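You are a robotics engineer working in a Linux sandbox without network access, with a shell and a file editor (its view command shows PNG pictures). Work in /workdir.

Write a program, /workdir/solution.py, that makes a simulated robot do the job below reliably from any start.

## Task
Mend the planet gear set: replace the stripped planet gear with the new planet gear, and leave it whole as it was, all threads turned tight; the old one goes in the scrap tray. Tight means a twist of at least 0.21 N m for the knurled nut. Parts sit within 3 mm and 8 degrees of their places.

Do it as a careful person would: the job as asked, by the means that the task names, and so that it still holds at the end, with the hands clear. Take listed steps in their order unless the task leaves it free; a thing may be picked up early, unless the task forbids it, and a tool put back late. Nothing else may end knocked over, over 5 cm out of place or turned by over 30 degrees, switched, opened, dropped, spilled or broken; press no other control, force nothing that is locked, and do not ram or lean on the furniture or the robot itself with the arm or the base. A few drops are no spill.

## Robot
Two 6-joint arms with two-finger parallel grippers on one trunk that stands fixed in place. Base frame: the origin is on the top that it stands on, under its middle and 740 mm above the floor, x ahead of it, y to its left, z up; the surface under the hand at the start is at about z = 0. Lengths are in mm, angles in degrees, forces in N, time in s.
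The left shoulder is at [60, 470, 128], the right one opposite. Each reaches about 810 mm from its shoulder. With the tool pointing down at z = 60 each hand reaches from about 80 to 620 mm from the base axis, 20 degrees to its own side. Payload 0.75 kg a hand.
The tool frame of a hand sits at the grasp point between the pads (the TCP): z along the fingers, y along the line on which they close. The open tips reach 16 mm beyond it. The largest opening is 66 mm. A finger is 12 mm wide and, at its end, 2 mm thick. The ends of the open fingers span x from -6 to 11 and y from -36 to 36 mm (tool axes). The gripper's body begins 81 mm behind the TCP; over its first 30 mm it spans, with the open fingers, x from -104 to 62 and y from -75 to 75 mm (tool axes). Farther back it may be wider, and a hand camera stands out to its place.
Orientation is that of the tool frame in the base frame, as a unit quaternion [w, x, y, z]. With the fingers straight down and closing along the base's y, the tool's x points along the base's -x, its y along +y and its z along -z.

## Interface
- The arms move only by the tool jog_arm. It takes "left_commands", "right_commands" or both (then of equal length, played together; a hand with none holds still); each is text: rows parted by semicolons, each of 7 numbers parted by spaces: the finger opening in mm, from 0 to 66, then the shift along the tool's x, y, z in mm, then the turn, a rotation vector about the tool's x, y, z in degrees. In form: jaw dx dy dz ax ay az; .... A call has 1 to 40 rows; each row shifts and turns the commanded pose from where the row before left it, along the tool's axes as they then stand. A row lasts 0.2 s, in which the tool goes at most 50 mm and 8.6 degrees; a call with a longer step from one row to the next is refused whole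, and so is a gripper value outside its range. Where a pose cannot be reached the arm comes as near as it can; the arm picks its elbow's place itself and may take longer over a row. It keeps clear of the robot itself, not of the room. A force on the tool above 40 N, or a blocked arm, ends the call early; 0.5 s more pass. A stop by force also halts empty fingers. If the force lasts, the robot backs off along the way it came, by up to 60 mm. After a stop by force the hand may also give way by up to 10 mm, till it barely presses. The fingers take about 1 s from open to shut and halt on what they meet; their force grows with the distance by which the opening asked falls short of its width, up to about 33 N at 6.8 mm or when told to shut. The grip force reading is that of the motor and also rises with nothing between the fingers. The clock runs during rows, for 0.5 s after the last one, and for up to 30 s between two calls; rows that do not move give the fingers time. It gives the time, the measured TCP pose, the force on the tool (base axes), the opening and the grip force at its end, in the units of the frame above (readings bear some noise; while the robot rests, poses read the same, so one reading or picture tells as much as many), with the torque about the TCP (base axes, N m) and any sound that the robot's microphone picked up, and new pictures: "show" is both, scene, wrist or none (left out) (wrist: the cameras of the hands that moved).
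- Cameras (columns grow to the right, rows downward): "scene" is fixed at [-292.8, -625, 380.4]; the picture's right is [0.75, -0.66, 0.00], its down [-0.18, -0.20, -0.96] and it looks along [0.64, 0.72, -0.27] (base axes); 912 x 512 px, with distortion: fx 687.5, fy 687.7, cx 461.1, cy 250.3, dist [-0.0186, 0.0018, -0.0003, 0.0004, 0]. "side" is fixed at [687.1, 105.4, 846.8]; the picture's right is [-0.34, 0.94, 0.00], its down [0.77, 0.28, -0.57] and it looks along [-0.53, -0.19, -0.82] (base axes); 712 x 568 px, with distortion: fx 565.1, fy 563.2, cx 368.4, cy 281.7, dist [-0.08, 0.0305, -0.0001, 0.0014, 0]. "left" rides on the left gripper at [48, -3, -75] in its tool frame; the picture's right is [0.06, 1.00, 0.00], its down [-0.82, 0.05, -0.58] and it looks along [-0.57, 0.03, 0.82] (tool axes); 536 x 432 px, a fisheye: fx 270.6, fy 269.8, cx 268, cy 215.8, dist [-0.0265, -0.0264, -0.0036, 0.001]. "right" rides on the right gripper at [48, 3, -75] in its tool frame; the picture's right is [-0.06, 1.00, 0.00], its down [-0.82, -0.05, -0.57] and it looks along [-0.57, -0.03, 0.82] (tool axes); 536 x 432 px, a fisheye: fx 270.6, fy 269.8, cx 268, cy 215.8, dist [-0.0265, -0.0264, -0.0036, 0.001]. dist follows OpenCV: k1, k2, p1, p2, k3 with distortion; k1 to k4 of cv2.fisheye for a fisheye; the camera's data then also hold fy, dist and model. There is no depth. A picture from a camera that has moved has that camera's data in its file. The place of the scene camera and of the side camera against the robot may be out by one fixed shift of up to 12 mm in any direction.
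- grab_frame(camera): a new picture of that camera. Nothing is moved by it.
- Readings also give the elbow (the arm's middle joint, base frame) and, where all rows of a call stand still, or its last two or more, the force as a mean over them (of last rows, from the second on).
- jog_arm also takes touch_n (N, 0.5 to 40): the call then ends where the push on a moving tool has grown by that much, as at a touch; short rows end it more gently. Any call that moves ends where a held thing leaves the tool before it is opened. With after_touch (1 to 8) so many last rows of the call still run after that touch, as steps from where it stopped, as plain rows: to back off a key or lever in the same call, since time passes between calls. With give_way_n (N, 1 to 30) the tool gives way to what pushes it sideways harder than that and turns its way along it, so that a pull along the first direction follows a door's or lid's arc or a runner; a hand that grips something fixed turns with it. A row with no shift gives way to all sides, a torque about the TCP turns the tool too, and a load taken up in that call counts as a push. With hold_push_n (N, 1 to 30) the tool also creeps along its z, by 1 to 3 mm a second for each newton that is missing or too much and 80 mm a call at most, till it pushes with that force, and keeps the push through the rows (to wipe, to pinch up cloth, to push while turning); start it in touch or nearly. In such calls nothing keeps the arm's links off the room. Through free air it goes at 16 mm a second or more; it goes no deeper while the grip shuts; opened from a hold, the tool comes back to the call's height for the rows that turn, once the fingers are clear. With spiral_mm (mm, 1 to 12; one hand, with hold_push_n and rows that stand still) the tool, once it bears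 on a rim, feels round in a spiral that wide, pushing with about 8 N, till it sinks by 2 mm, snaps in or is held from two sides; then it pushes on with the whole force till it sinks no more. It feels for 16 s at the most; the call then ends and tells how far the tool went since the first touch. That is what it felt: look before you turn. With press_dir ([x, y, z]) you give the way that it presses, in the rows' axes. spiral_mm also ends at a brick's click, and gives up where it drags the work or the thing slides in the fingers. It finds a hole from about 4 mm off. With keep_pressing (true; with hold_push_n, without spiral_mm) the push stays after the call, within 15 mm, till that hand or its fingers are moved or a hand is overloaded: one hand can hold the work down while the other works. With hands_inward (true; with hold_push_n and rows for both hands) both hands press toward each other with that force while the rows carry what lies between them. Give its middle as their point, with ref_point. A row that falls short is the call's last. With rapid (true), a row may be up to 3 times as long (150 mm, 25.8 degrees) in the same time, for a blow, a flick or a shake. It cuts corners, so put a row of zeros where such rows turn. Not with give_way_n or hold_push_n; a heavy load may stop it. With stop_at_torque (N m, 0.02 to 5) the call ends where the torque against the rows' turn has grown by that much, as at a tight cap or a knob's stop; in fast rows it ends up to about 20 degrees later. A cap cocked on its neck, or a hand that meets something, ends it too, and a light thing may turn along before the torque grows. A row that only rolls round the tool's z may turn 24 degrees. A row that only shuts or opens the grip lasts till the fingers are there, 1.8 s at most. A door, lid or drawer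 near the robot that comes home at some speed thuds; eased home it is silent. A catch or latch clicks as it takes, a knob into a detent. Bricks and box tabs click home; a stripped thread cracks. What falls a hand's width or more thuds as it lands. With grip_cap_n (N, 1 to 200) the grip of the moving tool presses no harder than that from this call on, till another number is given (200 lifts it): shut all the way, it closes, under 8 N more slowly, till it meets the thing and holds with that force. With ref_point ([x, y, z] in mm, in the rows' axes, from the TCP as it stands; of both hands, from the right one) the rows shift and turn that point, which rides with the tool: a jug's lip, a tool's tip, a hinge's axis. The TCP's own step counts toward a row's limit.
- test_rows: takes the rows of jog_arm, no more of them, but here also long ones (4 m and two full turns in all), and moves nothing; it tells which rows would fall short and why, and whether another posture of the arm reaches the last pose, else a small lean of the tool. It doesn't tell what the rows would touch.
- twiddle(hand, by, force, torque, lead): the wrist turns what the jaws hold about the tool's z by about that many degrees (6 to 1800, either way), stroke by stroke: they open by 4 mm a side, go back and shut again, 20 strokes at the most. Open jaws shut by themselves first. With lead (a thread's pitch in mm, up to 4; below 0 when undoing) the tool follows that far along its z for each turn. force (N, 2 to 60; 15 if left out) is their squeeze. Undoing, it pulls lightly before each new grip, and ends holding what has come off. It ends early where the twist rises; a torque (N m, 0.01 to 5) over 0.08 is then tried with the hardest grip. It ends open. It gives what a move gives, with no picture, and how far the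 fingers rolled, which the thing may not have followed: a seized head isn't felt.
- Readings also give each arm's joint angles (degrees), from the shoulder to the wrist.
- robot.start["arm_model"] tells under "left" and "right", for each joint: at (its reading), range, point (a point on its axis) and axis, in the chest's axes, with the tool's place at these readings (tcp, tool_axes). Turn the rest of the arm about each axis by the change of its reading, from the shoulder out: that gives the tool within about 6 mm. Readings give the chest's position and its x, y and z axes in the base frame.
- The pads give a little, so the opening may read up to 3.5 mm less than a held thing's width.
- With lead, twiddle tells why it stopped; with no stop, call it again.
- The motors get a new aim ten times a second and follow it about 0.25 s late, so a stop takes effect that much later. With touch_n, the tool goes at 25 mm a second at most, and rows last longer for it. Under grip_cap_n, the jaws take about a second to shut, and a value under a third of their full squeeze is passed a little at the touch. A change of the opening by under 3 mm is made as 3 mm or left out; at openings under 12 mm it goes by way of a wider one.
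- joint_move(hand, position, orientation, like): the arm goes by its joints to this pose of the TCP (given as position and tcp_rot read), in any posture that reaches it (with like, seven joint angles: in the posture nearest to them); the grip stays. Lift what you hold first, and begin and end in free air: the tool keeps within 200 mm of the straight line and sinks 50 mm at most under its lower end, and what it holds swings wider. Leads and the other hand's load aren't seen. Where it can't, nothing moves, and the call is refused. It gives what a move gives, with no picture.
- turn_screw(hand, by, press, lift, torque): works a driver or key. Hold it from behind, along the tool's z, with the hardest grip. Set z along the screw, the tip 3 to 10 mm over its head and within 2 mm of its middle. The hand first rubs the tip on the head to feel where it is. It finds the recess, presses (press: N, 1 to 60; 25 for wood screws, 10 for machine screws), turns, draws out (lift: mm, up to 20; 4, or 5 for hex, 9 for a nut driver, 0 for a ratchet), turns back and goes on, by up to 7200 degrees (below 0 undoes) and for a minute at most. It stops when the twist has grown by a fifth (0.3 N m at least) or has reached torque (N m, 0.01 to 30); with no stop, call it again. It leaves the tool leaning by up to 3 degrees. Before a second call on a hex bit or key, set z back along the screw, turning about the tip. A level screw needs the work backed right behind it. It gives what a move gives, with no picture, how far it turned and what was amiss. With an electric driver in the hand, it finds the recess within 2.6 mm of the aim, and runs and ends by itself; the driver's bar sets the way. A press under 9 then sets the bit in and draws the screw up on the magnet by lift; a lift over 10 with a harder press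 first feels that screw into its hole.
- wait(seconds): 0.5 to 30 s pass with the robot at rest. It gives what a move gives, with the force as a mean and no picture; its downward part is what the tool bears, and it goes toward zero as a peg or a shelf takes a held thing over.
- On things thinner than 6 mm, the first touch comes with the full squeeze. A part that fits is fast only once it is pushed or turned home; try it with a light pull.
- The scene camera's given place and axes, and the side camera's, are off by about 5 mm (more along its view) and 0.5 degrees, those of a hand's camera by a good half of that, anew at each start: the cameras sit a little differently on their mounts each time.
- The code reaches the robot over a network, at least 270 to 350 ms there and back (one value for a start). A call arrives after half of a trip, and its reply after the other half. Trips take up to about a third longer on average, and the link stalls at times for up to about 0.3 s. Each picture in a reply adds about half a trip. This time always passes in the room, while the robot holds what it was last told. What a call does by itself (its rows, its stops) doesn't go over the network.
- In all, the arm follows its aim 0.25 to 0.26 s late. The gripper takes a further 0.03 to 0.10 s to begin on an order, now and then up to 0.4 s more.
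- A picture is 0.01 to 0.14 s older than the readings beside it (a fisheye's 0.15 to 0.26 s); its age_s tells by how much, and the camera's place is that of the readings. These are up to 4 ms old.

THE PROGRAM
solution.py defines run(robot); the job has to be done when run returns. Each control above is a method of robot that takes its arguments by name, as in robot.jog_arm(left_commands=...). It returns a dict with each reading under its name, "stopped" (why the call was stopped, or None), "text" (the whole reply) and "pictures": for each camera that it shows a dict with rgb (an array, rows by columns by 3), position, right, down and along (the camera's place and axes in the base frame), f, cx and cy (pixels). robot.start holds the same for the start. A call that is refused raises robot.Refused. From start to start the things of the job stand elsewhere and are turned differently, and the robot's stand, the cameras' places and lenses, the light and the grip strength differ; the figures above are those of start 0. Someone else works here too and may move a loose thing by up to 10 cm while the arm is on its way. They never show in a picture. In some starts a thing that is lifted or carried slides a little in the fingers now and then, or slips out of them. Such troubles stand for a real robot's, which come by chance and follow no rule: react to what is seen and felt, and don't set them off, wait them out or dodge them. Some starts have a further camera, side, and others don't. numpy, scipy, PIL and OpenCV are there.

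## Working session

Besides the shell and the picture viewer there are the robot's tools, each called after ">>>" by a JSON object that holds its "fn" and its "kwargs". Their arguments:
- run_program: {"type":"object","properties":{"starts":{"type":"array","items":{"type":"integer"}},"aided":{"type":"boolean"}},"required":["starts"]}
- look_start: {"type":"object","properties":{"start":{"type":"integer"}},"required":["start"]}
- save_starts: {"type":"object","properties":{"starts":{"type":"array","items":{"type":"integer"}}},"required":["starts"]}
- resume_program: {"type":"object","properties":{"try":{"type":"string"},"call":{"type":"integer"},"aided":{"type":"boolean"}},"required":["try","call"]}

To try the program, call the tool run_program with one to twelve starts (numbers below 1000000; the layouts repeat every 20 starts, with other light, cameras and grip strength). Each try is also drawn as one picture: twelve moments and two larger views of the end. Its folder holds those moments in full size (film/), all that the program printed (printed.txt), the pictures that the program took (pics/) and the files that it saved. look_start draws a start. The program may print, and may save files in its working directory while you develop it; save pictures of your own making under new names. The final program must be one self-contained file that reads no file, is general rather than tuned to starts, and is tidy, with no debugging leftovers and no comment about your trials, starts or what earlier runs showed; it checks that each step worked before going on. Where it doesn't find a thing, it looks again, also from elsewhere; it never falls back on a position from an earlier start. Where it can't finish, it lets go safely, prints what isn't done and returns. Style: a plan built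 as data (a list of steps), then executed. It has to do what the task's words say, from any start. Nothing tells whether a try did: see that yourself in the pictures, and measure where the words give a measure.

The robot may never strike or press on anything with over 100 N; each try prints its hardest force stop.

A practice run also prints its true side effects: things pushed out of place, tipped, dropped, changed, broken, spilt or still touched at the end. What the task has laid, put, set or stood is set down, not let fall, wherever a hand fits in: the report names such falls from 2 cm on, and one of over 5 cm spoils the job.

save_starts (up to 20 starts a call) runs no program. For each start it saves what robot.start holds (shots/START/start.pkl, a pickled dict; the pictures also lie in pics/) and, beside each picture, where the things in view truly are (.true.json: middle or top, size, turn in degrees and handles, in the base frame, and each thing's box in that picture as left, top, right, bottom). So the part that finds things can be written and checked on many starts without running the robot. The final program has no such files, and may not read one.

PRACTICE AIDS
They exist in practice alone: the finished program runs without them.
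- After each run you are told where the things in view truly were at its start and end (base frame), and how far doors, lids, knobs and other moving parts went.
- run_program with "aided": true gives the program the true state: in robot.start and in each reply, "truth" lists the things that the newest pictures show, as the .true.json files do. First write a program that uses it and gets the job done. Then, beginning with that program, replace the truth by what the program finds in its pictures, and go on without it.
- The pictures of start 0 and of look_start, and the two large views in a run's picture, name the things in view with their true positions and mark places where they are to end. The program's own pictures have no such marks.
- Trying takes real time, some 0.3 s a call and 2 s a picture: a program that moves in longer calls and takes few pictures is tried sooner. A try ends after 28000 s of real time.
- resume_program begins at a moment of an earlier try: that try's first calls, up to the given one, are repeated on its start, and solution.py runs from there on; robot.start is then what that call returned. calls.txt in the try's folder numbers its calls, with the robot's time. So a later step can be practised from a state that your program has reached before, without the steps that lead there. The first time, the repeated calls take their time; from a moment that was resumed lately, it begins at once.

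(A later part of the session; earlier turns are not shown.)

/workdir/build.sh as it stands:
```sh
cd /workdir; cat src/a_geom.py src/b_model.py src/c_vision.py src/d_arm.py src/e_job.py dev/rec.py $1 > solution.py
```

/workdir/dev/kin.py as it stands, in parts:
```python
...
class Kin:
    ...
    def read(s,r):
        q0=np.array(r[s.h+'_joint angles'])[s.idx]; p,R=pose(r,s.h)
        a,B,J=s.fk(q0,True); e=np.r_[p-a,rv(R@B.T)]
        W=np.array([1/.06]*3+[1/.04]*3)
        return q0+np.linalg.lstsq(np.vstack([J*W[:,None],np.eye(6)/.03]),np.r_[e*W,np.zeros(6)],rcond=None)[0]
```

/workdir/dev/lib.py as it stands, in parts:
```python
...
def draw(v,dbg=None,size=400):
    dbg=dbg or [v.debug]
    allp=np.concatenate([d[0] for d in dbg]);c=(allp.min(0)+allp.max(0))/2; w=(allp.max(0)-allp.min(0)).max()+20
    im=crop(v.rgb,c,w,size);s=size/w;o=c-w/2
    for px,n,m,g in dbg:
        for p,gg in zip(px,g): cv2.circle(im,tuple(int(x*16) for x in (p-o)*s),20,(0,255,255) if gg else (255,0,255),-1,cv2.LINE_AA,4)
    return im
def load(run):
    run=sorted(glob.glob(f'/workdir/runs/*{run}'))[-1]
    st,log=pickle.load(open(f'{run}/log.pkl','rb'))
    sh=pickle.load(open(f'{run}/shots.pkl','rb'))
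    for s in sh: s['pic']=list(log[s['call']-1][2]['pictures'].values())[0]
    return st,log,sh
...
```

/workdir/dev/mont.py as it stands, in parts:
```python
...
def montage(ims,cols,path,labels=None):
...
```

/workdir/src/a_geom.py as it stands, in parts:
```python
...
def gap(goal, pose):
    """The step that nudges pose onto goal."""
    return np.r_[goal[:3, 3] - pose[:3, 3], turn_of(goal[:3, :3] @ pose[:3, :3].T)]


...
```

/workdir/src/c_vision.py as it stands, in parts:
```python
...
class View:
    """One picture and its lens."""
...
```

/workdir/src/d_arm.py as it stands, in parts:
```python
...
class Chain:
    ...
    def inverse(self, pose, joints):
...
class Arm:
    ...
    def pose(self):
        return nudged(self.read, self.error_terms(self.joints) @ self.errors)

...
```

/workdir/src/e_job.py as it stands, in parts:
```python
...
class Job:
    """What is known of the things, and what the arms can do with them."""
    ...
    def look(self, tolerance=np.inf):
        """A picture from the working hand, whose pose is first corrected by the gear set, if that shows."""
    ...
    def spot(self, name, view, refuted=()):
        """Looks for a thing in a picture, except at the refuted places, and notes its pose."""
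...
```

>>> {"fn": "run_program", "kwargs": {"starts": [1201,2302,3403,4504,5605,6706,7807,8908,9009,10110]}}

```text
start 1201: the program ran to its end; ended at 797 s after 407 calls; force stops 0; side effects: pg scrap was pushed out of place; picture: runs/035_start1201/film.png
truly, at the start (base frame, mm): planet gear middle [334.0, -80.0, 53.0], turned -90.0 degrees; planet gear middle [283.0, -51.0, 53.0], turned -90.0 degrees; planet gear middle [118.0, -125.0, 7.0], turned 105.0 degrees; gear retainer middle [308.0, -80.0, 67.0], turned -90.0 degrees; brass collar middle [300.0, -80.0, 78.0], turned -90.0 degrees; knurled nut middle [300.0, -80.0, 89.0], turned -90.0 degrees; stripped planet gear middle [283.0, -110.0, 53.0], turned -90.0 degrees; scrap scrap tray top [280.0, 150.0, 4.0], turned -90.0 degrees; leaflet middle [479.0, -208.0, 133.0], turned -92.0 degrees; planet carrier middle [300.0, -80.0, 55.0], turned -90.0 degrees; scrap tray middle [280.0, 150.0, 18.0], turned -90.0 degrees
truly, at the end (base frame, mm): planet gear middle [334.0, -81.0, 53.0], turned -91.0 degrees; planet gear middle [283.0, -51.0, 53.0], turned -91.0 degrees; planet gear middle [283.0, -109.0, 53.0], turned 119.0 degrees; gear retainer middle [309.0, -80.0, 67.0], turned -92.0 degrees; brass collar middle [300.0, -80.0, 78.0], turned -88.0 degrees; knurled nut middle [300.0, -80.0, 89.0], turned 55.0 degrees; stripped planet gear middle [224.0, 57.0, 11.0], turned -38.0 degrees; scrap scrap tray top [223.0, 58.0, 4.0], turned -88.0 degrees; leaflet middle [479.0, -208.0, 133.0], turned -92.0 degrees; planet carrier middle [300.0, -80.0, 55.0], turned -91.0 degrees; scrap tray middle [223.0, 58.0, 18.0], turned -88.0 degrees
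Trouble when trying to put the stripped gear in the scrap tray: the old gear does not get down to its place
Trouble when trying to lay down what the hand holds: the old gear does not get down to its place
Trouble when trying to lay down what the hand holds: the old gear does not get down to its place
Trouble when trying to lay down what the hand holds: the old gear does not get down to its place
Trouble when trying to lay down what the hand holds: the old gear does not get down to its place
Trouble when trying to lay down what the hand holds: the old gear does not get down to its place
The gear set is mended.

start 2302: the program ran to its end; ended at 757 s after 351 calls; force stops 0; side effects: none; picture: runs/035_start2302/film.png
truly, at the start (base frame, mm): planet gear middle [184.0, 20.0, 53.0], turned -90.0 degrees; planet gear middle [133.0, 49.0, 53.0], turned -90.0 degrees; planet gear middle [101.0, -199.0, 7.0], turned -79.0 degrees; gear retainer middle [159.0, 20.0, 67.0], turned -90.0 degrees; brass collar middle [150.0, 20.0, 78.0], turned -90.0 degrees; knurled nut middle [150.0, 20.0, 89.0], turned -90.0 degrees; stripped planet gear middle [133.0, -9.0, 53.0], turned -90.0 degrees; scrap scrap tray top [130.0, 250.0, 4.0], turned -90.0 degrees; leaflet middle [392.0, 66.0, 133.0], turned -92.0 degrees; planet carrier middle [150.0, 20.0, 55.0], turned -90.0 degrees; scrap tray middle [130.0, 250.0, 18.0], turned -90.0 degrees
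truly, at the end (base frame, mm): planet gear middle [184.0, 19.0, 53.0], turned -91.0 degrees; planet gear middle [133.0, 49.0, 53.0], turned -91.0 degrees; planet gear middle [132.0, -9.0, 53.0], turned -98.0 degrees; gear retainer middle [158.0, 20.0, 67.0], turned -92.0 degrees; brass collar middle [150.0, 20.0, 78.0], turned -113.0 degrees; knurled nut middle [150.0, 20.0, 89.0], turned 101.0 degrees; stripped planet gear middle [131.0, 250.0, 11.0], turned -149.0 degrees; scrap scrap tray top [130.0, 250.0, 4.0], turned -90.0 degrees; scrap tray middle [130.0, 250.0, 18.0], turned -90.0 degrees; leaflet middle [392.0, 66.0, 133.0], turned -92.0 degrees; planet carrier middle [150.0, 20.0, 55.0], turned -91.0 degrees
Trouble when trying to put the new gear on its pin: stopped in row 9 (right hand): the held thing left the tool; the commanded pose is now the measured one
The gear set is mended.

start 3403: the program ran to its end; ended at 664 s after 330 calls; force stops 0; side effects: none; picture: runs/035_start3403/film.png
truly, at the start (base frame, mm): planet gear middle [184.0, -30.0, 53.0], turned -90.0 degrees; planet gear middle [133.0, -1.0, 53.0], turned -90.0 degrees; planet gear middle [255.0, -15.0, 7.0], turned 180.0 degrees; gear retainer middle [158.0, -30.0, 67.0], turned -90.0 degrees; brass collar middle [150.0, -30.0, 78.0], turned -90.0 degrees; knurled nut middle [150.0, -30.0, 89.0], turned -90.0 degrees; stripped planet gear middle [133.0, -59.0, 53.0], turned -90.0 degrees; scrap scrap tray top [130.0, 200.0, 4.0], turned -90.0 degrees; leaflet middle [447.0, 52.0, 133.0], turned -80.0 degrees; planet carrier middle [150.0, -30.0, 55.0], turned -90.0 degrees; scrap tray middle [130.0, 200.0, 18.0], turned -90.0 degrees
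truly, at the end (base frame, mm): planet gear middle [184.0, -31.0, 53.0], turned -91.0 degrees; planet gear middle [134.0, 0.0, 53.0], turned -91.0 degrees; planet gear middle [132.0, -59.0, 53.0], turned -151.0 degrees; gear retainer middle [159.0, -30.0, 67.0], turned -92.0 degrees; brass collar middle [150.0, -30.0, 78.0], turned -78.0 degrees; knurled nut middle [150.0, -30.0, 89.0], turned 56.0 degrees; stripped planet gear middle [130.0, 200.0, 11.0], turned -145.0 degrees; scrap scrap tray top [130.0, 200.0, 4.0], turned -90.0 degrees; scrap tray middle [130.0, 200.0, 18.0], turned -90.0 degrees; planet carrier middle [150.0, -30.0, 55.0], turned -91.0 degrees; leaflet middle [447.0, 52.0, 133.0], turned -80.0 degrees
The gear set is mended.

start 4504: the program ran to its end; ended at 718 s after 374 calls; force stops 0; side effects: none; picture: runs/035_start4504/film.png
truly, at the start (base frame, mm): planet gear middle [384.0, -30.0, 53.0], turned -90.0 degrees; planet gear middle [333.0, -1.0, 53.0], turned -90.0 degrees; planet gear middle [356.0, -227.0, 7.0], turned 71.0 degrees; gear retainer middle [358.0, -30.0, 67.0], turned -90.0 degrees; brass collar middle [350.0, -30.0, 78.0], turned -90.0 degrees; knurled nut middle [350.0, -30.0, 89.0], turned -90.0 degrees; stripped planet gear middle [333.0, -60.0, 53.0], turned -90.0 degrees; scrap scrap tray top [330.0, 200.0, 4.0], turned -90.0 degrees; planet carrier middle [350.0, -30.0, 55.0], turned -90.0 degrees; scrap tray middle [330.0, 200.0, 18.0], turned -90.0 degrees; leaflet middle [586.0, -61.0, 133.0], turned -93.0 degrees
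truly, at the end (base frame, mm): planet gear middle [384.0, -31.0, 53.0], turned -91.0 degrees; planet gear middle [333.0, -1.0, 53.0], turned -91.0 degrees; planet gear middle [332.0, -59.0, 53.0], turned 129.0 degrees; gear retainer middle [359.0, -30.0, 67.0], turned -92.0 degrees; brass collar middle [350.0, -30.0, 78.0], turned -94.0 degrees; knurled nut middle [350.0, -30.0, 89.0], turned 70.0 degrees; stripped planet gear middle [331.0, 199.0, 11.0], turned 0.0 degrees; scrap scrap tray top [330.0, 200.0, 4.0], turned -90.0 degrees; scrap tray middle [330.0, 200.0, 18.0], turned -90.0 degrees; planet carrier middle [350.0, -30.0, 55.0], turned -91.0 degrees
The gear set is mended.

start 5605: the program ran to its end; ended at 744 s after 361 calls; force stops 0; side effects: none; picture: runs/035_start5605/film.png
truly, at the start (base frame, mm): planet gear middle [184.0, 20.0, 53.0], turned -90.0 degrees; planet gear middle [133.0, 49.0, 53.0], turned -90.0 degrees; planet gear middle [215.0, -110.0, 7.0], turned -74.0 degrees; gear retainer middle [159.0, 20.0, 67.0], turned -90.0 degrees; brass collar middle [150.0, 20.0, 78.0], turned -90.0 degrees; knurled nut middle [150.0, 20.0, 89.0], turned -90.0 degrees; stripped planet gear middle [133.0, -9.0, 53.0], turned -90.0 degrees; scrap scrap tray top [130.0, 250.0, 4.0], turned -90.0 degrees; leaflet middle [443.0, 71.0, 133.0], turned -100.0 degrees; planet carrier middle [150.0, 20.0, 55.0], turned -90.0 degrees; scrap tray middle [130.0, 250.0, 18.0], turned -90.0 degrees
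truly, at the end (base frame, mm): planet gear middle [184.0, 20.0, 53.0], turned -91.0 degrees; planet gear middle [134.0, 50.0, 53.0], turned -91.0 degrees; planet gear middle [132.0, -9.0, 53.0], turned -44.0 degrees; gear retainer middle [158.0, 20.0, 67.0], turned -92.0 degrees; brass collar middle [150.0, 20.0, 78.0], turned -91.0 degrees; knurled nut middle [150.0, 20.0, 89.0], turned 126.0 degrees; stripped planet gear middle [132.0, 246.0, 11.0], turned -142.0 degrees; scrap scrap tray top [130.0, 250.0, 4.0], turned -90.0 degrees; scrap tray middle [130.0, 250.0, 18.0], turned -90.0 degrees; leaflet middle [443.0, 71.0, 133.0], turned -100.0 degrees; planet carrier middle [150.0, 20.0, 55.0], turned -91.0 degrees
The gear set is mended.

start 6706: the program ran to its end; ended at 695 s after 346 calls; force stops 0; side effects: none; picture: runs/035_start6706/film.png
truly, at the start (base frame, mm): planet gear middle [184.0, 20.0, 53.0], turned -90.0 degrees; planet gear middle [133.0, 49.0, 53.0], turned -90.0 degrees; planet gear middle [258.0, -247.0, 7.0], turned 96.0 degrees; gear retainer middle [158.0, 20.0, 67.0], turned -90.0 degrees; brass collar middle [150.0, 20.0, 78.0], turned -90.0 degrees; knurled nut middle [150.0, 20.0, 89.0], turned -90.0 degrees; stripped planet gear middle [133.0, -9.0, 53.0], turned -90.0 degrees; scrap scrap tray top [130.0, 250.0, 4.0], turned -90.0 degrees; leaflet middle [353.0, 97.0, 133.0], turned -81.0 degrees; planet carrier middle [150.0, 20.0, 55.0], turned -90.0 degrees; scrap tray middle [130.0, 250.0, 18.0], turned -90.0 degrees
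truly, at the end (base frame, mm): planet gear middle [184.0, 19.0, 53.0], turned -91.0 degrees; planet gear middle [134.0, 50.0, 53.0], turned -91.0 degrees; planet gear middle [132.0, -9.0, 53.0], turned 140.0 degrees; gear retainer middle [159.0, 20.0, 67.0], turned -92.0 degrees; brass collar middle [150.0, 20.0, 78.0], turned -94.0 degrees; knurled nut middle [150.0, 20.0, 89.0], turned 71.0 degrees; stripped planet gear middle [133.0, 249.0, 11.0], turned -149.0 degrees; scrap scrap tray top [130.0, 250.0, 4.0], turned -90.0 degrees; scrap tray middle [130.0, 250.0, 18.0], turned -90.0 degrees; leaflet middle [353.0, 97.0, 133.0], turned -81.0 degrees; planet carrier middle [150.0, 20.0, 55.0], turned -91.0 degrees
The gear set is mended.

start 7807: the program ran to its end; ended at 737 s after 365 calls; force stops 0; side effects: none; picture: runs/035_start7807/film.png
truly, at the start (base frame, mm): planet gear middle [334.0, -80.0, 53.0], turned -90.0 degrees; planet gear middle [283.0, -51.0, 53.0], turned -90.0 degrees; planet gear middle [106.0, -149.0, 7.0], turned 81.0 degrees; gear retainer middle [308.0, -80.0, 67.0], turned -90.0 degrees; brass collar middle [300.0, -80.0, 78.0], turned -90.0 degrees; knurled nut middle [300.0, -80.0, 89.0], turned -90.0 degrees; stripped planet gear middle [283.0, -110.0, 53.0], turned -90.0 degrees; scrap scrap tray top [280.0, 150.0, 4.0], turned -90.0 degrees; planet carrier middle [300.0, -80.0, 55.0], turned -90.0 degrees; scrap tray middle [280.0, 150.0, 18.0], turned -90.0 degrees; leaflet middle [562.0, -6.0, 133.0], turned -105.0 degrees
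truly, at the end (base frame, mm): planet gear middle [334.0, -81.0, 53.0], turned -91.0 degrees; planet gear middle [284.0, -51.0, 53.0], turned -91.0 degrees; planet gear middle [283.0, -109.0, 53.0], turned 95.0 degrees; gear retainer middle [309.0, -80.0, 67.0], turned -92.0 degrees; brass collar middle [300.0, -80.0, 78.0], turned -95.0 degrees; knurled nut middle [300.0, -80.0, 89.0], turned 57.0 degrees; stripped planet gear middle [283.0, 147.0, 11.0], turned -28.0 degrees; scrap scrap tray top [280.0, 150.0, 4.0], turned -90.0 degrees; scrap tray middle [280.0, 150.0, 18.0], turned -90.0 degrees; planet carrier middle [300.0, -80.0, 55.0], turned -91.0 degrees
The gear set is mended.

start 8908: the program ran to its end; ended at 683 s after 337 calls; force stops 0; side effects: none; picture: runs/035_start8908/film.png
truly, at the start (base frame, mm): planet gear middle [184.0, 20.0, 53.0], turned -90.0 degrees; planet gear middle [133.0, 49.0, 53.0], turned -90.0 degrees; planet gear middle [190.0, -115.0, 7.0], turned 58.0 degrees; gear retainer middle [159.0, 20.0, 67.0], turned -90.0 degrees; brass collar middle [150.0, 20.0, 78.0], turned -90.0 degrees; knurled nut middle [150.0, 20.0, 89.0], turned -90.0 degrees; stripped planet gear middle [133.0, -9.0, 53.0], turned -90.0 degrees; scrap scrap tray top [130.0, 250.0, 4.0], turned -90.0 degrees; leaflet middle [432.0, -60.0, 133.0], turned -94.0 degrees; planet carrier middle [150.0, 20.0, 55.0], turned -90.0 degrees; scrap tray middle [130.0, 250.0, 18.0], turned -90.0 degrees
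truly, at the end (base frame, mm): planet gear middle [184.0, 19.0, 53.0], turned -91.0 degrees; planet gear middle [134.0, 50.0, 53.0], turned -91.0 degrees; planet gear middle [132.0, -9.0, 53.0], turned 88.0 degrees; gear retainer middle [159.0, 20.0, 67.0], turned -92.0 degrees; brass collar middle [150.0, 20.0, 78.0], turned -92.0 degrees; knurled nut middle [150.0, 20.0, 89.0], turned 112.0 degrees; stripped planet gear middle [131.0, 248.0, 11.0], turned -178.0 degrees; scrap scrap tray top [130.0, 250.0, 4.0], turned -90.0 degrees; scrap tray middle [130.0, 250.0, 18.0], turned -90.0 degrees; leaflet middle [432.0, -60.0, 133.0], turned -94.0 degrees; planet carrier middle [150.0, 20.0, 55.0], turned -91.0 degrees
The gear set is mended.

start 9009: the program ran to its end; ended at 718 s after 343 calls; force stops 0; side effects: none; picture: runs/035_start9009/film.png
truly, at the start (base frame, mm): planet gear middle [184.0, 20.0, 53.0], turned -90.0 degrees; planet gear middle [133.0, 49.0, 53.0], turned -90.0 degrees; planet gear middle [214.0, -192.0, 7.0], turned -90.0 degrees; gear retainer middle [159.0, 20.0, 67.0], turned -90.0 degrees; brass collar middle [150.0, 20.0, 78.0], turned -90.0 degrees; knurled nut middle [150.0, 20.0, 89.0], turned -90.0 degrees; stripped planet gear middle [133.0, -9.0, 53.0], turned -90.0 degrees; scrap scrap tray top [130.0, 250.0, 4.0], turned -90.0 degrees; leaflet middle [394.0, 15.0, 133.0], turned -83.0 degrees; planet carrier middle [150.0, 20.0, 55.0], turned -90.0 degrees; scrap tray middle [130.0, 250.0, 18.0], turned -90.0 degrees
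truly, at the end (base frame, mm): planet gear middle [184.0, 19.0, 53.0], turned -91.0 degrees; planet gear middle [134.0, 49.0, 53.0], turned -91.0 degrees; planet gear middle [132.0, -9.0, 53.0], turned -67.0 degrees; gear retainer middle [159.0, 20.0, 67.0], turned -91.0 degrees; brass collar middle [150.0, 20.0, 78.0], turned -90.0 degrees; knurled nut middle [150.0, 20.0, 89.0], turned 73.0 degrees; stripped planet gear middle [128.0, 249.0, 11.0], turned 164.0 degrees; scrap scrap tray top [130.0, 250.0, 4.0], turned -90.0 degrees; scrap tray middle [130.0, 250.0, 18.0], turned -90.0 degrees; planet carrier middle [150.0, 20.0, 55.0], turned -91.0 degrees; leaflet middle [394.0, 15.0, 133.0], turned -83.0 degrees
The gear set is mended.

start 10110: the program ran to its end; ended at 704 s after 333 calls; force stops 0; side effects: none; picture: runs/035_start10110/film.png
truly, at the start (base frame, mm): planet gear middle [184.0, 20.0, 53.0], turned -90.0 degrees; planet gear middle [133.0, 49.0, 53.0], turned -90.0 degrees; planet gear middle [86.0, -145.0, 7.0], turned 90.0 degrees; gear retainer middle [159.0, 20.0, 67.0], turned -90.0 degrees; brass collar middle [150.0, 20.0, 78.0], turned -90.0 degrees; knurled nut middle [150.0, 20.0, 89.0], turned -90.0 degrees; stripped planet gear middle [133.0, -9.0, 53.0], turned -90.0 degrees; scrap scrap tray top [130.0, 250.0, 4.0], turned -90.0 degrees; leaflet middle [381.0, 108.0, 133.0], turned -97.0 degrees; planet carrier middle [150.0, 20.0, 55.0], turned -90.0 degrees; scrap tray middle [130.0, 250.0, 18.0], turned -90.0 degrees
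truly, at the end (base frame, mm): planet gear middle [184.0, 19.0, 53.0], turned -91.0 degrees; planet gear middle [134.0, 49.0, 53.0], turned -91.0 degrees; planet gear middle [133.0, -9.0, 53.0], turned 108.0 degrees; gear retainer middle [159.0, 20.0, 67.0], turned -92.0 degrees; brass collar middle [150.0, 20.0, 78.0], turned -105.0 degrees; knurled nut middle [150.0, 20.0, 89.0], turned 101.0 degrees; stripped planet gear middle [131.0, 247.0, 11.0], turned 172.0 degrees; scrap scrap tray top [130.0, 250.0, 4.0], turned -90.0 degrees; scrap tray middle [130.0, 250.0, 18.0], turned -90.0 degrees; leaflet middle [381.0, 108.0, 133.0], turned -97.0 degrees; planet carrier middle [150.0, 20.0, 55.0], turned -91.0 degrees
The gear set is mended.
```

View /workdir/runs/035_start1201/film.png

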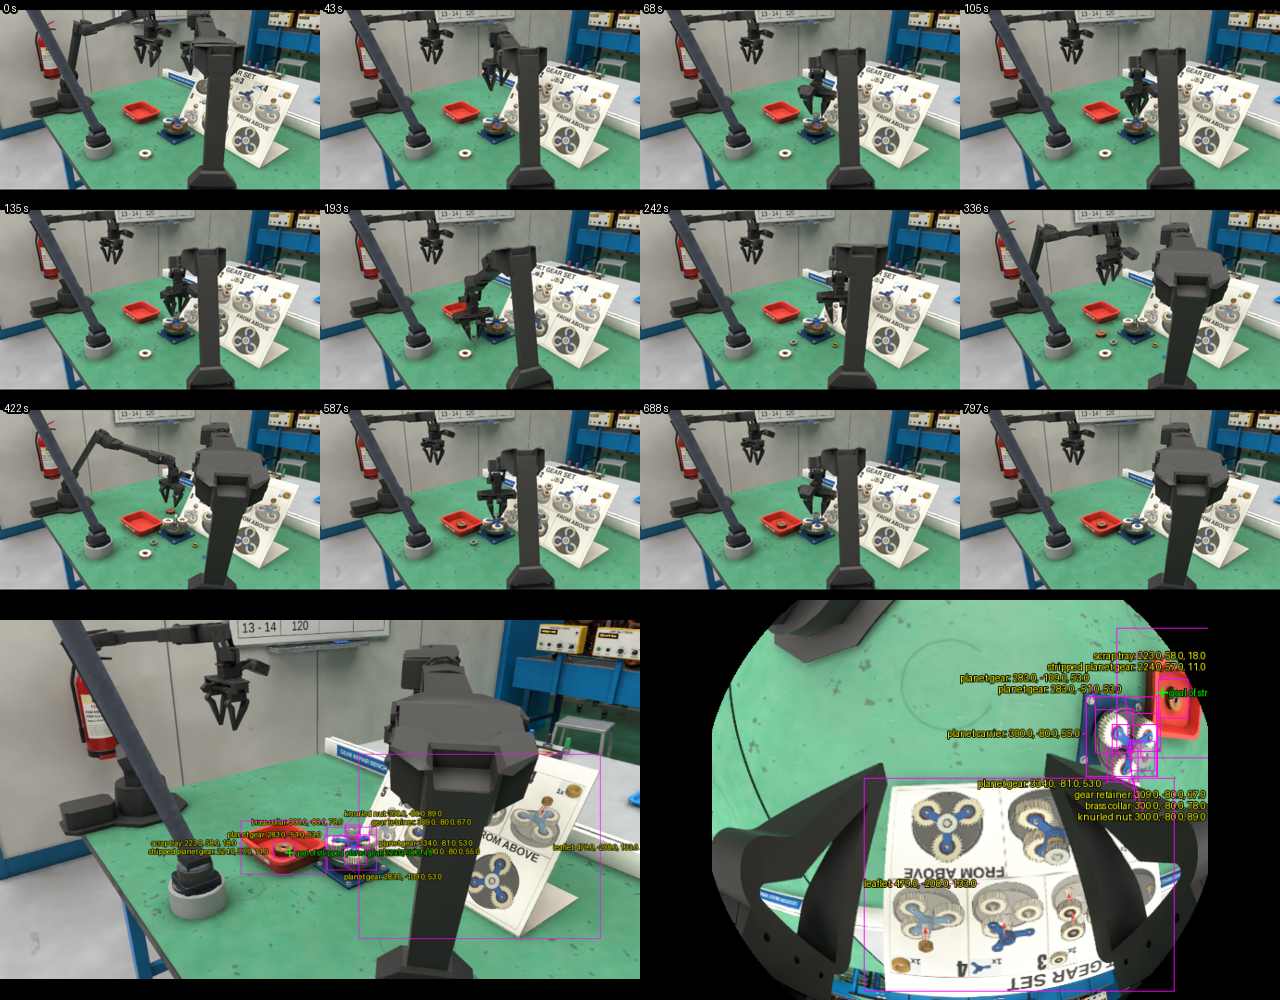

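```bash
cd /workdir && ls runs/035_start1201 runs/035_start1201/film; ls runs/035_start1201/pics | tr '\n' ' '; sed -n 165,260p runs/035_start1201/calls.txt | tr '\n' ';'; cat dev/mont.py
```

```text
runs/035_start1201:
calls.txt
film
film.png
pics
printed.txt
solution.py

runs/035_start1201/film:
00_0s.png
01_43s.png
02_68s.png
03_105s.png
04_135s.png
05_193s.png
06_242s.png
07_336s.png
08_422s.png
09_587s.png
10_688s.png
11_797s.png
000_left.json 000_left.png 000_right.json 000_right.png 000_scene.json 000_scene.png 000_side.json 000_side.png 006_side.json 006_side.png 009_right.json 009_right.png 012_right.json 012_right.png 015_right.json 015_right.png 018_right.json 018_right.png 021_right.json 021_right.png 024_right.json 024_right.png 027_right.json 027_right.png 040_right.json 040_right.png 050_right.json 050_right.png 059_right.json 059_right.png 068_right.json 068_right.png 079_right.json 079_right.png 087_right.json 087_right.png 096_right.json 096_right.png 103_right.json 103_right.png 105_right.json 105_right.png 111_right.json 111_right.png 116_right.json 116_right.png 121_right.json 121_right.png 124_right.json 124_right.png 128_right.json 128_right.png 130_right.json 130_right.png 132_right.json 132_right.png 137_right.json 137_right.png 142_right.json 142_right.png 148_right.json 148_right.png 151_right.json 151_right.png 155_right.json 155_right.png 157_right.json 157_right.png 159_right.json 159_right.png 161_right.json 161_right.png 163_right.json 163_right.png 168_right.json 168_right.png 173_right.json 173_right.png 178_right.json 178_right.png 181_right.json 181_right.png 184_right.json 184_right.png 187_right.json 187_right.png 189_right.json 189_right.png 194_right.json 194_right.png 200_right.json 200_right.png 205_left.json 205_left.png 208_left.json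 208_left.png 211_left.json 211_left.png 218_left.json 218_left.png 221_left.json 221_left.png 227_left.json 227_left.png 233_left.json 233_left.png 237_left.json 237_left.png 241_left.json 241_left.png 246_left.json 246_left.png 250_left.json 250_left.png 258_left.json 258_left.png 261_left.json 261_left.png 267_left.json 267_left.png 270_left.json 270_left.png 276_left.json 276_left.png 282_right.json 282_right.png 286_right.json 286_right.png 293_right.json 293_right.png 295_right.json 295_right.png 304_right.json 304_right.png 308_right.json 308_right.png 312_right.json 312_right.png 319_right.json 319_right.png 321_right.json 321_right.png 331_right.json 331_right.png 337_right.json 337_right.png 340_right.json 340_right.png 346_right.json 346_right.png 348_right.json 348_right.png 358_right.json 358_right.png 362_right.json 362_right.png 365_right.json 365_right.png 371_right.json 371_right.png 373_right.json 373_right.png 382_right.json 382_right.png 392_right.json 392_right.png 398_right.json 398_right.png 404_right.json 404_right.png 415_right.json 415_right.png 425_right.json 425_right.png 433_right.json 433_right.png 440_right.json 440_right.png 165 321.8 s grab_frame;166 325.9 s jog_arm;167 331.0 s jog_arm;168 335.8 s jog_arm;169 336.1 s grab_frame;170 337.6 s test_rows;171 341.2 s jog_arm;172 341.6 s grab_frame;173 343.8 s jog_arm;174 345.9 s jog_arm;175 346.2 s grab_frame;176 348.4 s jog_arm;177 350.4 s jog_arm;178 350.8 s test_rows;179 352.9 s jog_arm;180 357.0 s jog_arm;181 357.3 s grab_frame;182 358.2 s test_rows;183 360.6 s jog_arm;184 361.0 s grab_frame;185 366.5 s jog_arm;186 366.9 s test_rows;187 368.8 s jog_arm;188 372.2 s jog_arm;189 374.0 s jog_arm;190 374.5 s grab_frame;191 375.2 s test_rows;192 380.0 s jog_arm;193 384.7 s jog_arm;194 388.9 s jog_arm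;195 389.2 s grab_frame;196 392.1 s jog_arm;197 392.5 s test_rows;198 394.2 s jog_arm;199 394.5 s grab_frame;200 397.6 s jog_arm;201 398.1 s test_rows;202 399.8 s jog_arm;203 400.1 s grab_frame;204 403.3 s jog_arm;205 403.7 s test_rows;206 405.6 s jog_arm;207 405.9 s grab_frame;208 409.1 s jog_arm;209 409.4 s test_rows;210 411.1 s jog_arm;211 411.4 s grab_frame;212 414.5 s jog_arm;213 415.6 s joint_move;214 417.3 s jog_arm;215 419.6 s jog_arm;216 420.1 s test_rows;217 421.8 s jog_arm;218 422.1 s grab_frame;219 424.6 s jog_arm;220 426.4 s jog_arm;221 426.8 s grab_frame;222 428.8 s jog_arm;223 430.9 s jog_arm;224 431.3 s test_rows;225 433.3 s jog_arm;226 436.7 s jog_arm;227 437.1 s grab_frame;228 438.0 s test_rows;229 441.1 s jog_arm;230 441.5 s grab_frame;231 447.1 s jog_arm;232 448.2 s joint_move;233 449.8 s jog_arm;234 452.1 s jog_arm;235 452.4 s grab_frame;236 454.4 s jog_arm;237 459.5 s jog_arm;238 459.9 s test_rows;239 464.1 s jog_arm;240 467.7 s jog_arm;241 468.1 s grab_frame;242 470.2 s jog_arm;243 472.3 s jog_arm;244 472.6 s grab_frame;245 475.0 s jog_arm;246 477.1 s jog_arm;247 477.5 s test_rows;248 480.8 s jog_arm;249 484.8 s jog_arm;250 486.8 s jog_arm;251 487.1 s grab_frame;252 489.2 s jog_arm;253 489.7 s grab_frame;254 491.7 s jog_arm;255 494.1 s jog_arm;256 496.0 s jog_arm;257 498.1 s jog_arm;258 499.2 s joint_move;259 500.8 s jog_arm;260 503.2 s jog_arm;import cv2,sys,numpy as np
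def montage(ims,cols,path,labels=None):
    h=max(i.shape[0] for i in ims); w=max(i.shape[1] for i in ims)
    rows=(len(ims)+cols-1)//cols
    out=np.zeros((rows*h,cols*w,3),np.uint8)
    for k,i in enumerate(ims):
        if i.ndim==2: i=cv2.cvtColor(i,cv2.COLOR_GRAY2BGR)
        r,c=divmod(k,cols); out[r*h:r*h+i.shape[0],c*w:c*w+i.shape[1]]=i
        if labels: cv2.putText(out,str(labels[k]),(c*w+3,r*h+14),cv2.FONT_HERSHEY_SIMPLEX,0.5,(0,255,255),1,cv2.LINE_AA)
    cv2.imwrite(path,out)
```

```bash
cd /workdir && python - <<'E'
import sys,cv2,json;sys.path.insert(0,'dev')
from mont import montage
n=[205,208,211,218,221,227,233,237,250,258,267,270]
d='runs/035_start1201/pics/'
for k in n: j=json.load(open(f'{d}{k}_left.json'));print(k,j['position'],j['along'])
montage([cv2.resize(cv2.imread(f'{d}{k}_left.png'),None,fx=.75,fy=.75,interpolation=cv2.INTER_AREA) for k in n],4,'/tmp/r.png',n)
E
```

```text
205 [225.9, 63.2, 294.9] [0.2531, -0.5149, -0.819]
208 [162.5, 36.5, 122.6] [0.2135, -0.5467, -0.8097]
211 [164.3, 36.7, 92.1] [0.2024, -0.5635, -0.8009]
218 [229.7, 150.9, 239.8] [0.6054, -0.142, -0.7832]
221 [235.9, 165.6, 147.6] [0.5528, -0.2863, -0.7827]
227 [173.4, 43.7, 124.0] [0.2052, -0.5723, -0.7939]
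233 [362.8, 82.6, 104.6] [0.6289, 0.0042, -0.7775]
237 [362.9, 82.7, 107.9] [0.634, 0.001, -0.7733]
250 [362.4, 83.4, 108.7] [0.631, 0.0004, -0.7758]
258 [361.2, 81.8, 129.5] [0.6302, 0.0046, -0.7764]
267 [235.1, 167.1, 240.3] [0.5503, -0.2782, -0.7872]
270 [184.2, 83.7, 150.8] [0.4618, -0.4152, -0.7838]
```

View /tmp/r.png

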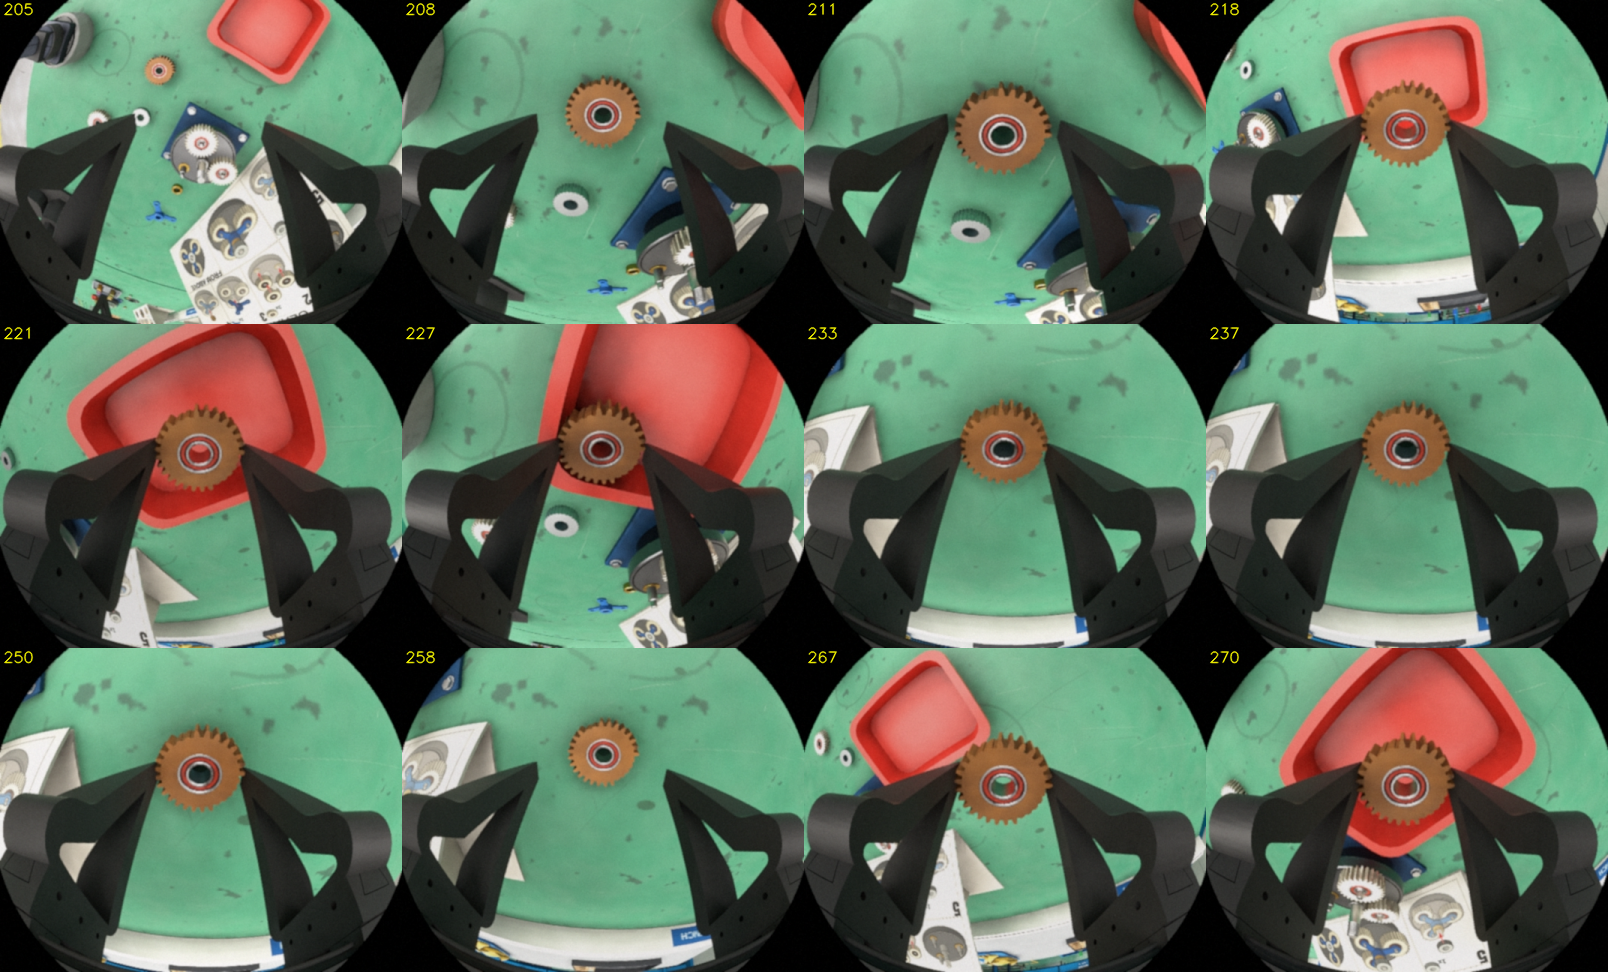

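```bash
cd /workdir && cat > dev/x_half.py <<'E'
PLAN=PLAN[:8]
E
sh build.sh dev/x_half.py
```

```text
(no output)
```

>>> {"fn": "run_program", "kwargs": {"starts": [1201], "aided": true}}

```text
start 1201: the program ran to its end; ended at 391 s after 200 calls; force stops 0; side effects: none; picture: runs/036_start1201/film.png
truly, at the start (base frame, mm): planet gear middle [334.0, -80.0, 53.0], turned -90.0 degrees; planet gear middle [283.0, -51.0, 53.0], turned -90.0 degrees; planet gear middle [118.0, -125.0, 7.0], turned 105.0 degrees; gear retainer middle [308.0, -80.0, 67.0], turned -90.0 degrees; brass collar middle [300.0, -80.0, 78.0], turned -90.0 degrees; knurled nut middle [300.0, -80.0, 89.0], turned -90.0 degrees; stripped planet gear middle [283.0, -110.0, 53.0], turned -90.0 degrees; scrap scrap tray top [280.0, 150.0, 4.0], turned -90.0 degrees; leaflet middle [479.0, -208.0, 133.0], turned -92.0 degrees; planet carrier middle [300.0, -80.0, 55.0], turned -90.0 degrees; scrap tray middle [280.0, 150.0, 18.0], turned -90.0 degrees
truly, at the end (base frame, mm): planet gear middle [334.0, -80.0, 53.0], turned -90.0 degrees; planet gear middle [283.0, -51.0, 53.0], turned -90.0 degrees; planet gear middle [118.0, -125.0, 7.0], turned 105.0 degrees; gear retainer middle [307.0, -287.0, 7.0], turned -90.0 degrees; brass collar middle [300.0, -191.0, 5.0], turned -89.0 degrees; knurled nut middle [187.0, -82.0, 6.0], turned -50.0 degrees; stripped planet gear middle [282.0, 147.0, 11.0], turned -29.0 degrees; scrap scrap tray top [280.0, 150.0, 4.0], turned -90.0 degrees; scrap tray middle [280.0, 150.0, 18.0], turned -90.0 degrees; planet carrier middle [300.0, -80.0, 55.0], turned -90.0 degrees; leaflet middle [479.0, -208.0, 133.0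], turned -92.0 degrees
The gear set is mended.
```

```bash
cd /workdir && awk '/> scrap/{f=1} f' runs/036_start1201/trace.txt | cut -c1-190 | sed -n 20,110p
```

```text
170   move r[-115.6 81.4 40.4] y75 t0.2 o42.9 g33 F[1. 2. 3.] q-0.04 miss [-0. -1.6 -0.2] T[-116. 80. 27.] y-75 t1 f20
171   look [0. 0. 0. 0. 0. 0.] 0.83 125
172   push r[-115.9 82.4 20. ] y75 t0.2 o42.9 g33 F[ 0. -0. 10.] q0.11 miss [-0.3 -0.5 3.9] T[-116. 81. 7.] y-75 t1 f0
174   jaw 57 r[-115.8 83.7 20.4] y75 t0.5 o57.0 g0 F[ 0. 1. -2.] q-0.02 T[-116. 80. 7.] y-75 t0 f0
175   move r[-115.8 83. 51.8] y75 t0.5 o57.0 g0 F[-0. -1. -6.] q0.03 miss [ 0. -0.7 -0.6] 
176   look [-0.9 0.4 0.4 -0.1 -0. -0.1] 0.83 181
176   spot old gear True [-117.6 80.9 1.8] 18 0 T[-116. 80. 7.] y-75 t0 f0
176  > pick_up old gear t=340
177   move r[-115.7 83.5 178.7] y75 t0.3 o57.0 g0 F[ -3. -11. -4.] q-0.05 miss [ 1.1 0.1 -1.7] 
178   move r[ -60. -219.2 249.2] y0 t0.1 o66.0 g0 F[5. 7. 3.] q-0.02 miss [ 0.1 -0.4 -0.8] 
179   move l[-42.6 101.2 219.7] y-68 t0.2 o66.0 g0 F[-6. 15. -8.] q0.03 miss [-0.3 -0.3 -0.3] 
180   look [-7.5 6.7 1.9 -0.3 3.4 1.9] 0.80 632
182   move l[-117.6 80.2 53.5] y-75 t0.1 o66.0 g0 F[ 1. -3. 4.] q0.03 miss [-0.5 1.2 0.8] 
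183   look [0.1 1.8 1.2 0.6 0.8 1.2] 0.70 205
183   spot old gear True [-116.8 82.3 2.9] 18 0 T[-116. 80. 7.] y-75 t0 f0
184   move l[-117.2 80.2 41.4] y-75 t0.1 o57.0 g0 F[ 1. -3. 3.] q0.05 miss [-0.9 -0.2 1.5] 
185   move l[-115.9 79.8 22.3] y-75 t0.3 o57.0 g0 F[ 1. -1. 4.] q0.02 miss [ 0.4 -0.5 0.4] 
186   look [-1. -0.3 -0.5 0.1 -0.3 0.4] 0.72 158
186   spot old gear True [-117.4 82.1 2.3] 18 0 T[-116. 80. 7.] y-75 t0 f0
187   jaw 0 l[-117.2 79.9 20.7] y-75 t0.4 o42.9 g33 F[-0. -4. 6.] q0.00 T[-116. 80. 7.] y-75 t0 f0
188   push l[-117.2 80.5 29.9] y-75 t0.4 o42.9 g33 F[ 0. 1. -6.] q0.06 miss [-0. 0.6 -0.8] T[-117. 81. 16.] y-75 t0 f9
190  move l[-116.9 81.6 61.7] y-75 t0.6 o42.9 g33 F[ 0. 1. -5.] q-0.00 miss [ 0.3 1.1 -0.7] T[-117. 82. 48.] y-75 t0 f41
191  move l[-18.2 226.4 171.5] y-15 t0.4 o42.9 g33 F[ 5. -7. -2.] q-0.02 miss [-0.2 0.3 -0.8] T[-24. 225. 158.] y-14 t1 f150
192  look [-0.7 -0.4 0.7 -0.3 0.1 0.1] 0.80 298
192  spot tray True [-18.5 231.3 0. ] 0 0 T[-20. 230. 18.] y-90 t0 f0
194  move l[-16. 229.9 83.2] y-30 t0.4 o42.9 g34 F[ 1. -2. 4.] q0.08 miss [ 0.7 -0.1 0.8] T[-19. 229. 69.] y-29 t1 f61
195  look [0. 0. 0. 0. 0. 0.] 0.00 0
195  spot tray True [-18.5 231.3 0. ] 0 0 T[-20. 230. 18.] y-90 t0 f0
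196  push l[-15.8 227.7 25.1] y-30 t0.5 o42.9 g32 F[ 1. -3. 18.] q0.06 miss [ 0.9 -2.3 5.3] T[-18. 227. 11.] y-29 t0 f4
198  jaw 57 l[-15.7 227.7 25.2] y-30 t0.5 o57.0 g0 F[ 2. -2. 0.] q-0.00 T[-18. 227. 11.] y-29 t0 f4
199  move l[-15.4 227.9 57.5] y-30 t0.6 o57.0 g0 F[-1. 1. -6.] q0.00 miss [0.3 0.2 0.2] 
200  look [0. 0. 0. 0. 0. 0.] 0.00 0
200  spot old gear True [-17. 229.1 6.3] 67 0 T[-18. 227. 11.] y-29 t0 f4
```

```bash
cd /workdir && cat > dev/treplay.py <<'E'
exec(open('/workdir/dev/lib.py').read())
st,log,sh=load('036_start1201')
s0=[s for s in sh if s['hand']=='left'][0]
d='runs/035_start1201/pics/'
class R:
    start=st
    def grab_frame(s,camera): return {'pictures':{camera:s.pic}}
r=R();j=Job(r);a=j.arm=j.arms[0]
nominal=inv(a.read)@View(st['pictures']['left']).pose
j.poses=dict(s0['poses']);j.seats=s0['seats'];j.mounted=s0['mounted'];ims=[]
for k,o in [(205,66),(208,66),(211,57),(218,43),(221,43),(227,43),(233,43),(258,57),(267,43),(270,43),(276,57)]:
    p=json.load(open(f'{d}{k}_left.json'));p['rgb']=cv2.imread(f'{d}{k}_left.png')[:,:,::-1];p.setdefault('f',p.get('fx'));r.pic=p
    a.read=View(p).pose@inv(nominal);a.joints=a.chain.inverse(a.read,a.joints);a.opening=o
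    b=a.pose;v=j.look();f=j.fit
    print(k,a.pose[:3,3].round(1),'corr',gap(a.pose,b).round(1),'err',gap(a.pose,a.read).round(1),f'{f.support:.2f}',f.count,'raw',gap(b@inv(f.pose)@b,b).round(1),'sd',np.sqrt(np.diag(f.covariance)).round(2))
    if f.count: ims.append(draw(v))
    if o>50: print('   spot',j.spot('old gear',v),j.poses['old gear'][:3,3])
montage(ims,4,'/tmp/r.png')
E
python dev/treplay.py
```

```text
205 [239.5  27.7 222.1] corr [-7.3  6.1  1.8 -0.2  3.5  1.8] err [-7.3  6.1  1.8 -0.2  3.5  1.8] 0.79 624 raw [-7.3  6.2  1.8 -0.2  3.5  1.8] sd [0.61 0.57 0.5  0.17 0.16 0.12]
   spot True [174.11   0.65   1.6 ]
208 [172.9   0.5  51.9] corr [-0.6  2.2  1.3  0.6  0.6  1.4] err [-7.7  8.3  3.1  0.4  4.   3.3] 0.70 203 raw [-2.   1.9  2.5  1.   0.6  2. ] sd [0.5  0.49 0.44 0.18 0.21 0.22]
   spot True [172.94   1.58   2.66]
211 [173.3  -0.9  21.7] corr [-0.7 -0.4 -0.5 -0.  -0.1  0.4] err [-8.3  8.2  2.7  0.4  3.9  3.9] 0.72 159 raw [-2.7 -3.  -0.6  0.2 -0.4  1.9] sd [0.7  0.97 0.57 0.25 0.22 0.39]
   spot True [172.25   1.5    2.67]
218 [271.2 145.1 171.5] corr [-0.4 -0.4  0.8 -0.3  0.1  0.2] err [-8.2  5.4  3.4 -0.4  3.8  3. ] 0.77 274 raw [-1.  -0.4  1.7 -0.2  0.2  0.4] sd [0.99 1.11 1.29 0.27 0.27 0.19]
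221 [273.  149.   79.5] corr [0. 0. 0. 0. 0. 0.] err [-8.5  6.3  3.6 -0.3  3.9  3.6] 0.00 0 raw [ 0.  0.  0.  0.  0. -0.] sd [25. 25. 25.  6.  6.  6.]
227 [182.6   5.   54.4] corr [0.  0.2 0.1 0.2 0.1 0.2] err [-8.4  7.9  3.   0.4  4.   3.9] 0.75 164 raw [-1.  -0.4  1.1  0.6  0.1  0.6] sd [0.83 1.02 0.78 0.29 0.25 0.39]
233 [405.6  89.2  36.2] corr [0. 0. 0. 0. 0. 0.] err [-8.8  5.8  2.9 -0.4  4.   3.6] 0.00 0 raw [-0. -0. -0. -0.  0.  0.] sd [25. 25. 25.  6.  6.  6.]
258 [404.3  88.2  61.1] corr [0. 0. 0. 0. 0. 0.] err [-8.7  5.6  2.8 -0.4  4.   3.5] 1.00 10 raw [-3.3 -0.9  1.7 -0.3 -3.2  0. ] sd [ 6.49 18.2  20.61  5.36  3.33  2.78]
   spot True [402.06  89.31   1.97]
267 [272.2 150.3 171.8] corr [0. 0. 0. 0. 0. 0.] err [-8.2  5.4  3.5 -0.3  3.9  3.1] 0.51 25 raw [ 0.3  1.6 -1.6  0.7 -0.1 -0.1] sd [13.58 19.51 20.46  4.2   4.85  1.39]
270 [214.4  57.5  81.4] corr [ 0.3  0.1 -0.9  0.2 -0.4 -0.3] err [-8.2  7.4  2.4  0.4  3.5  3.4] 0.70 362 raw [ 0.8 -0.4 -1.6  0.4 -0.9 -0.5] sd [0.42 0.53 0.51 0.15 0.15 0.18]
276 [215.5  55.6  56.7] corr [ 0.5  0.2 -0.3  0.  -0.2 -0.2] err [-7.7  7.8  2.1  0.4  3.3  3.4] 0.62 339 raw [ 1.5  0.7 -0.6  0.1 -0.5 -0.6] sd [0.45 0.44 0.39 0.14 0.13 0.2 ]
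   spot False [402.06  89.31   1.97]
```

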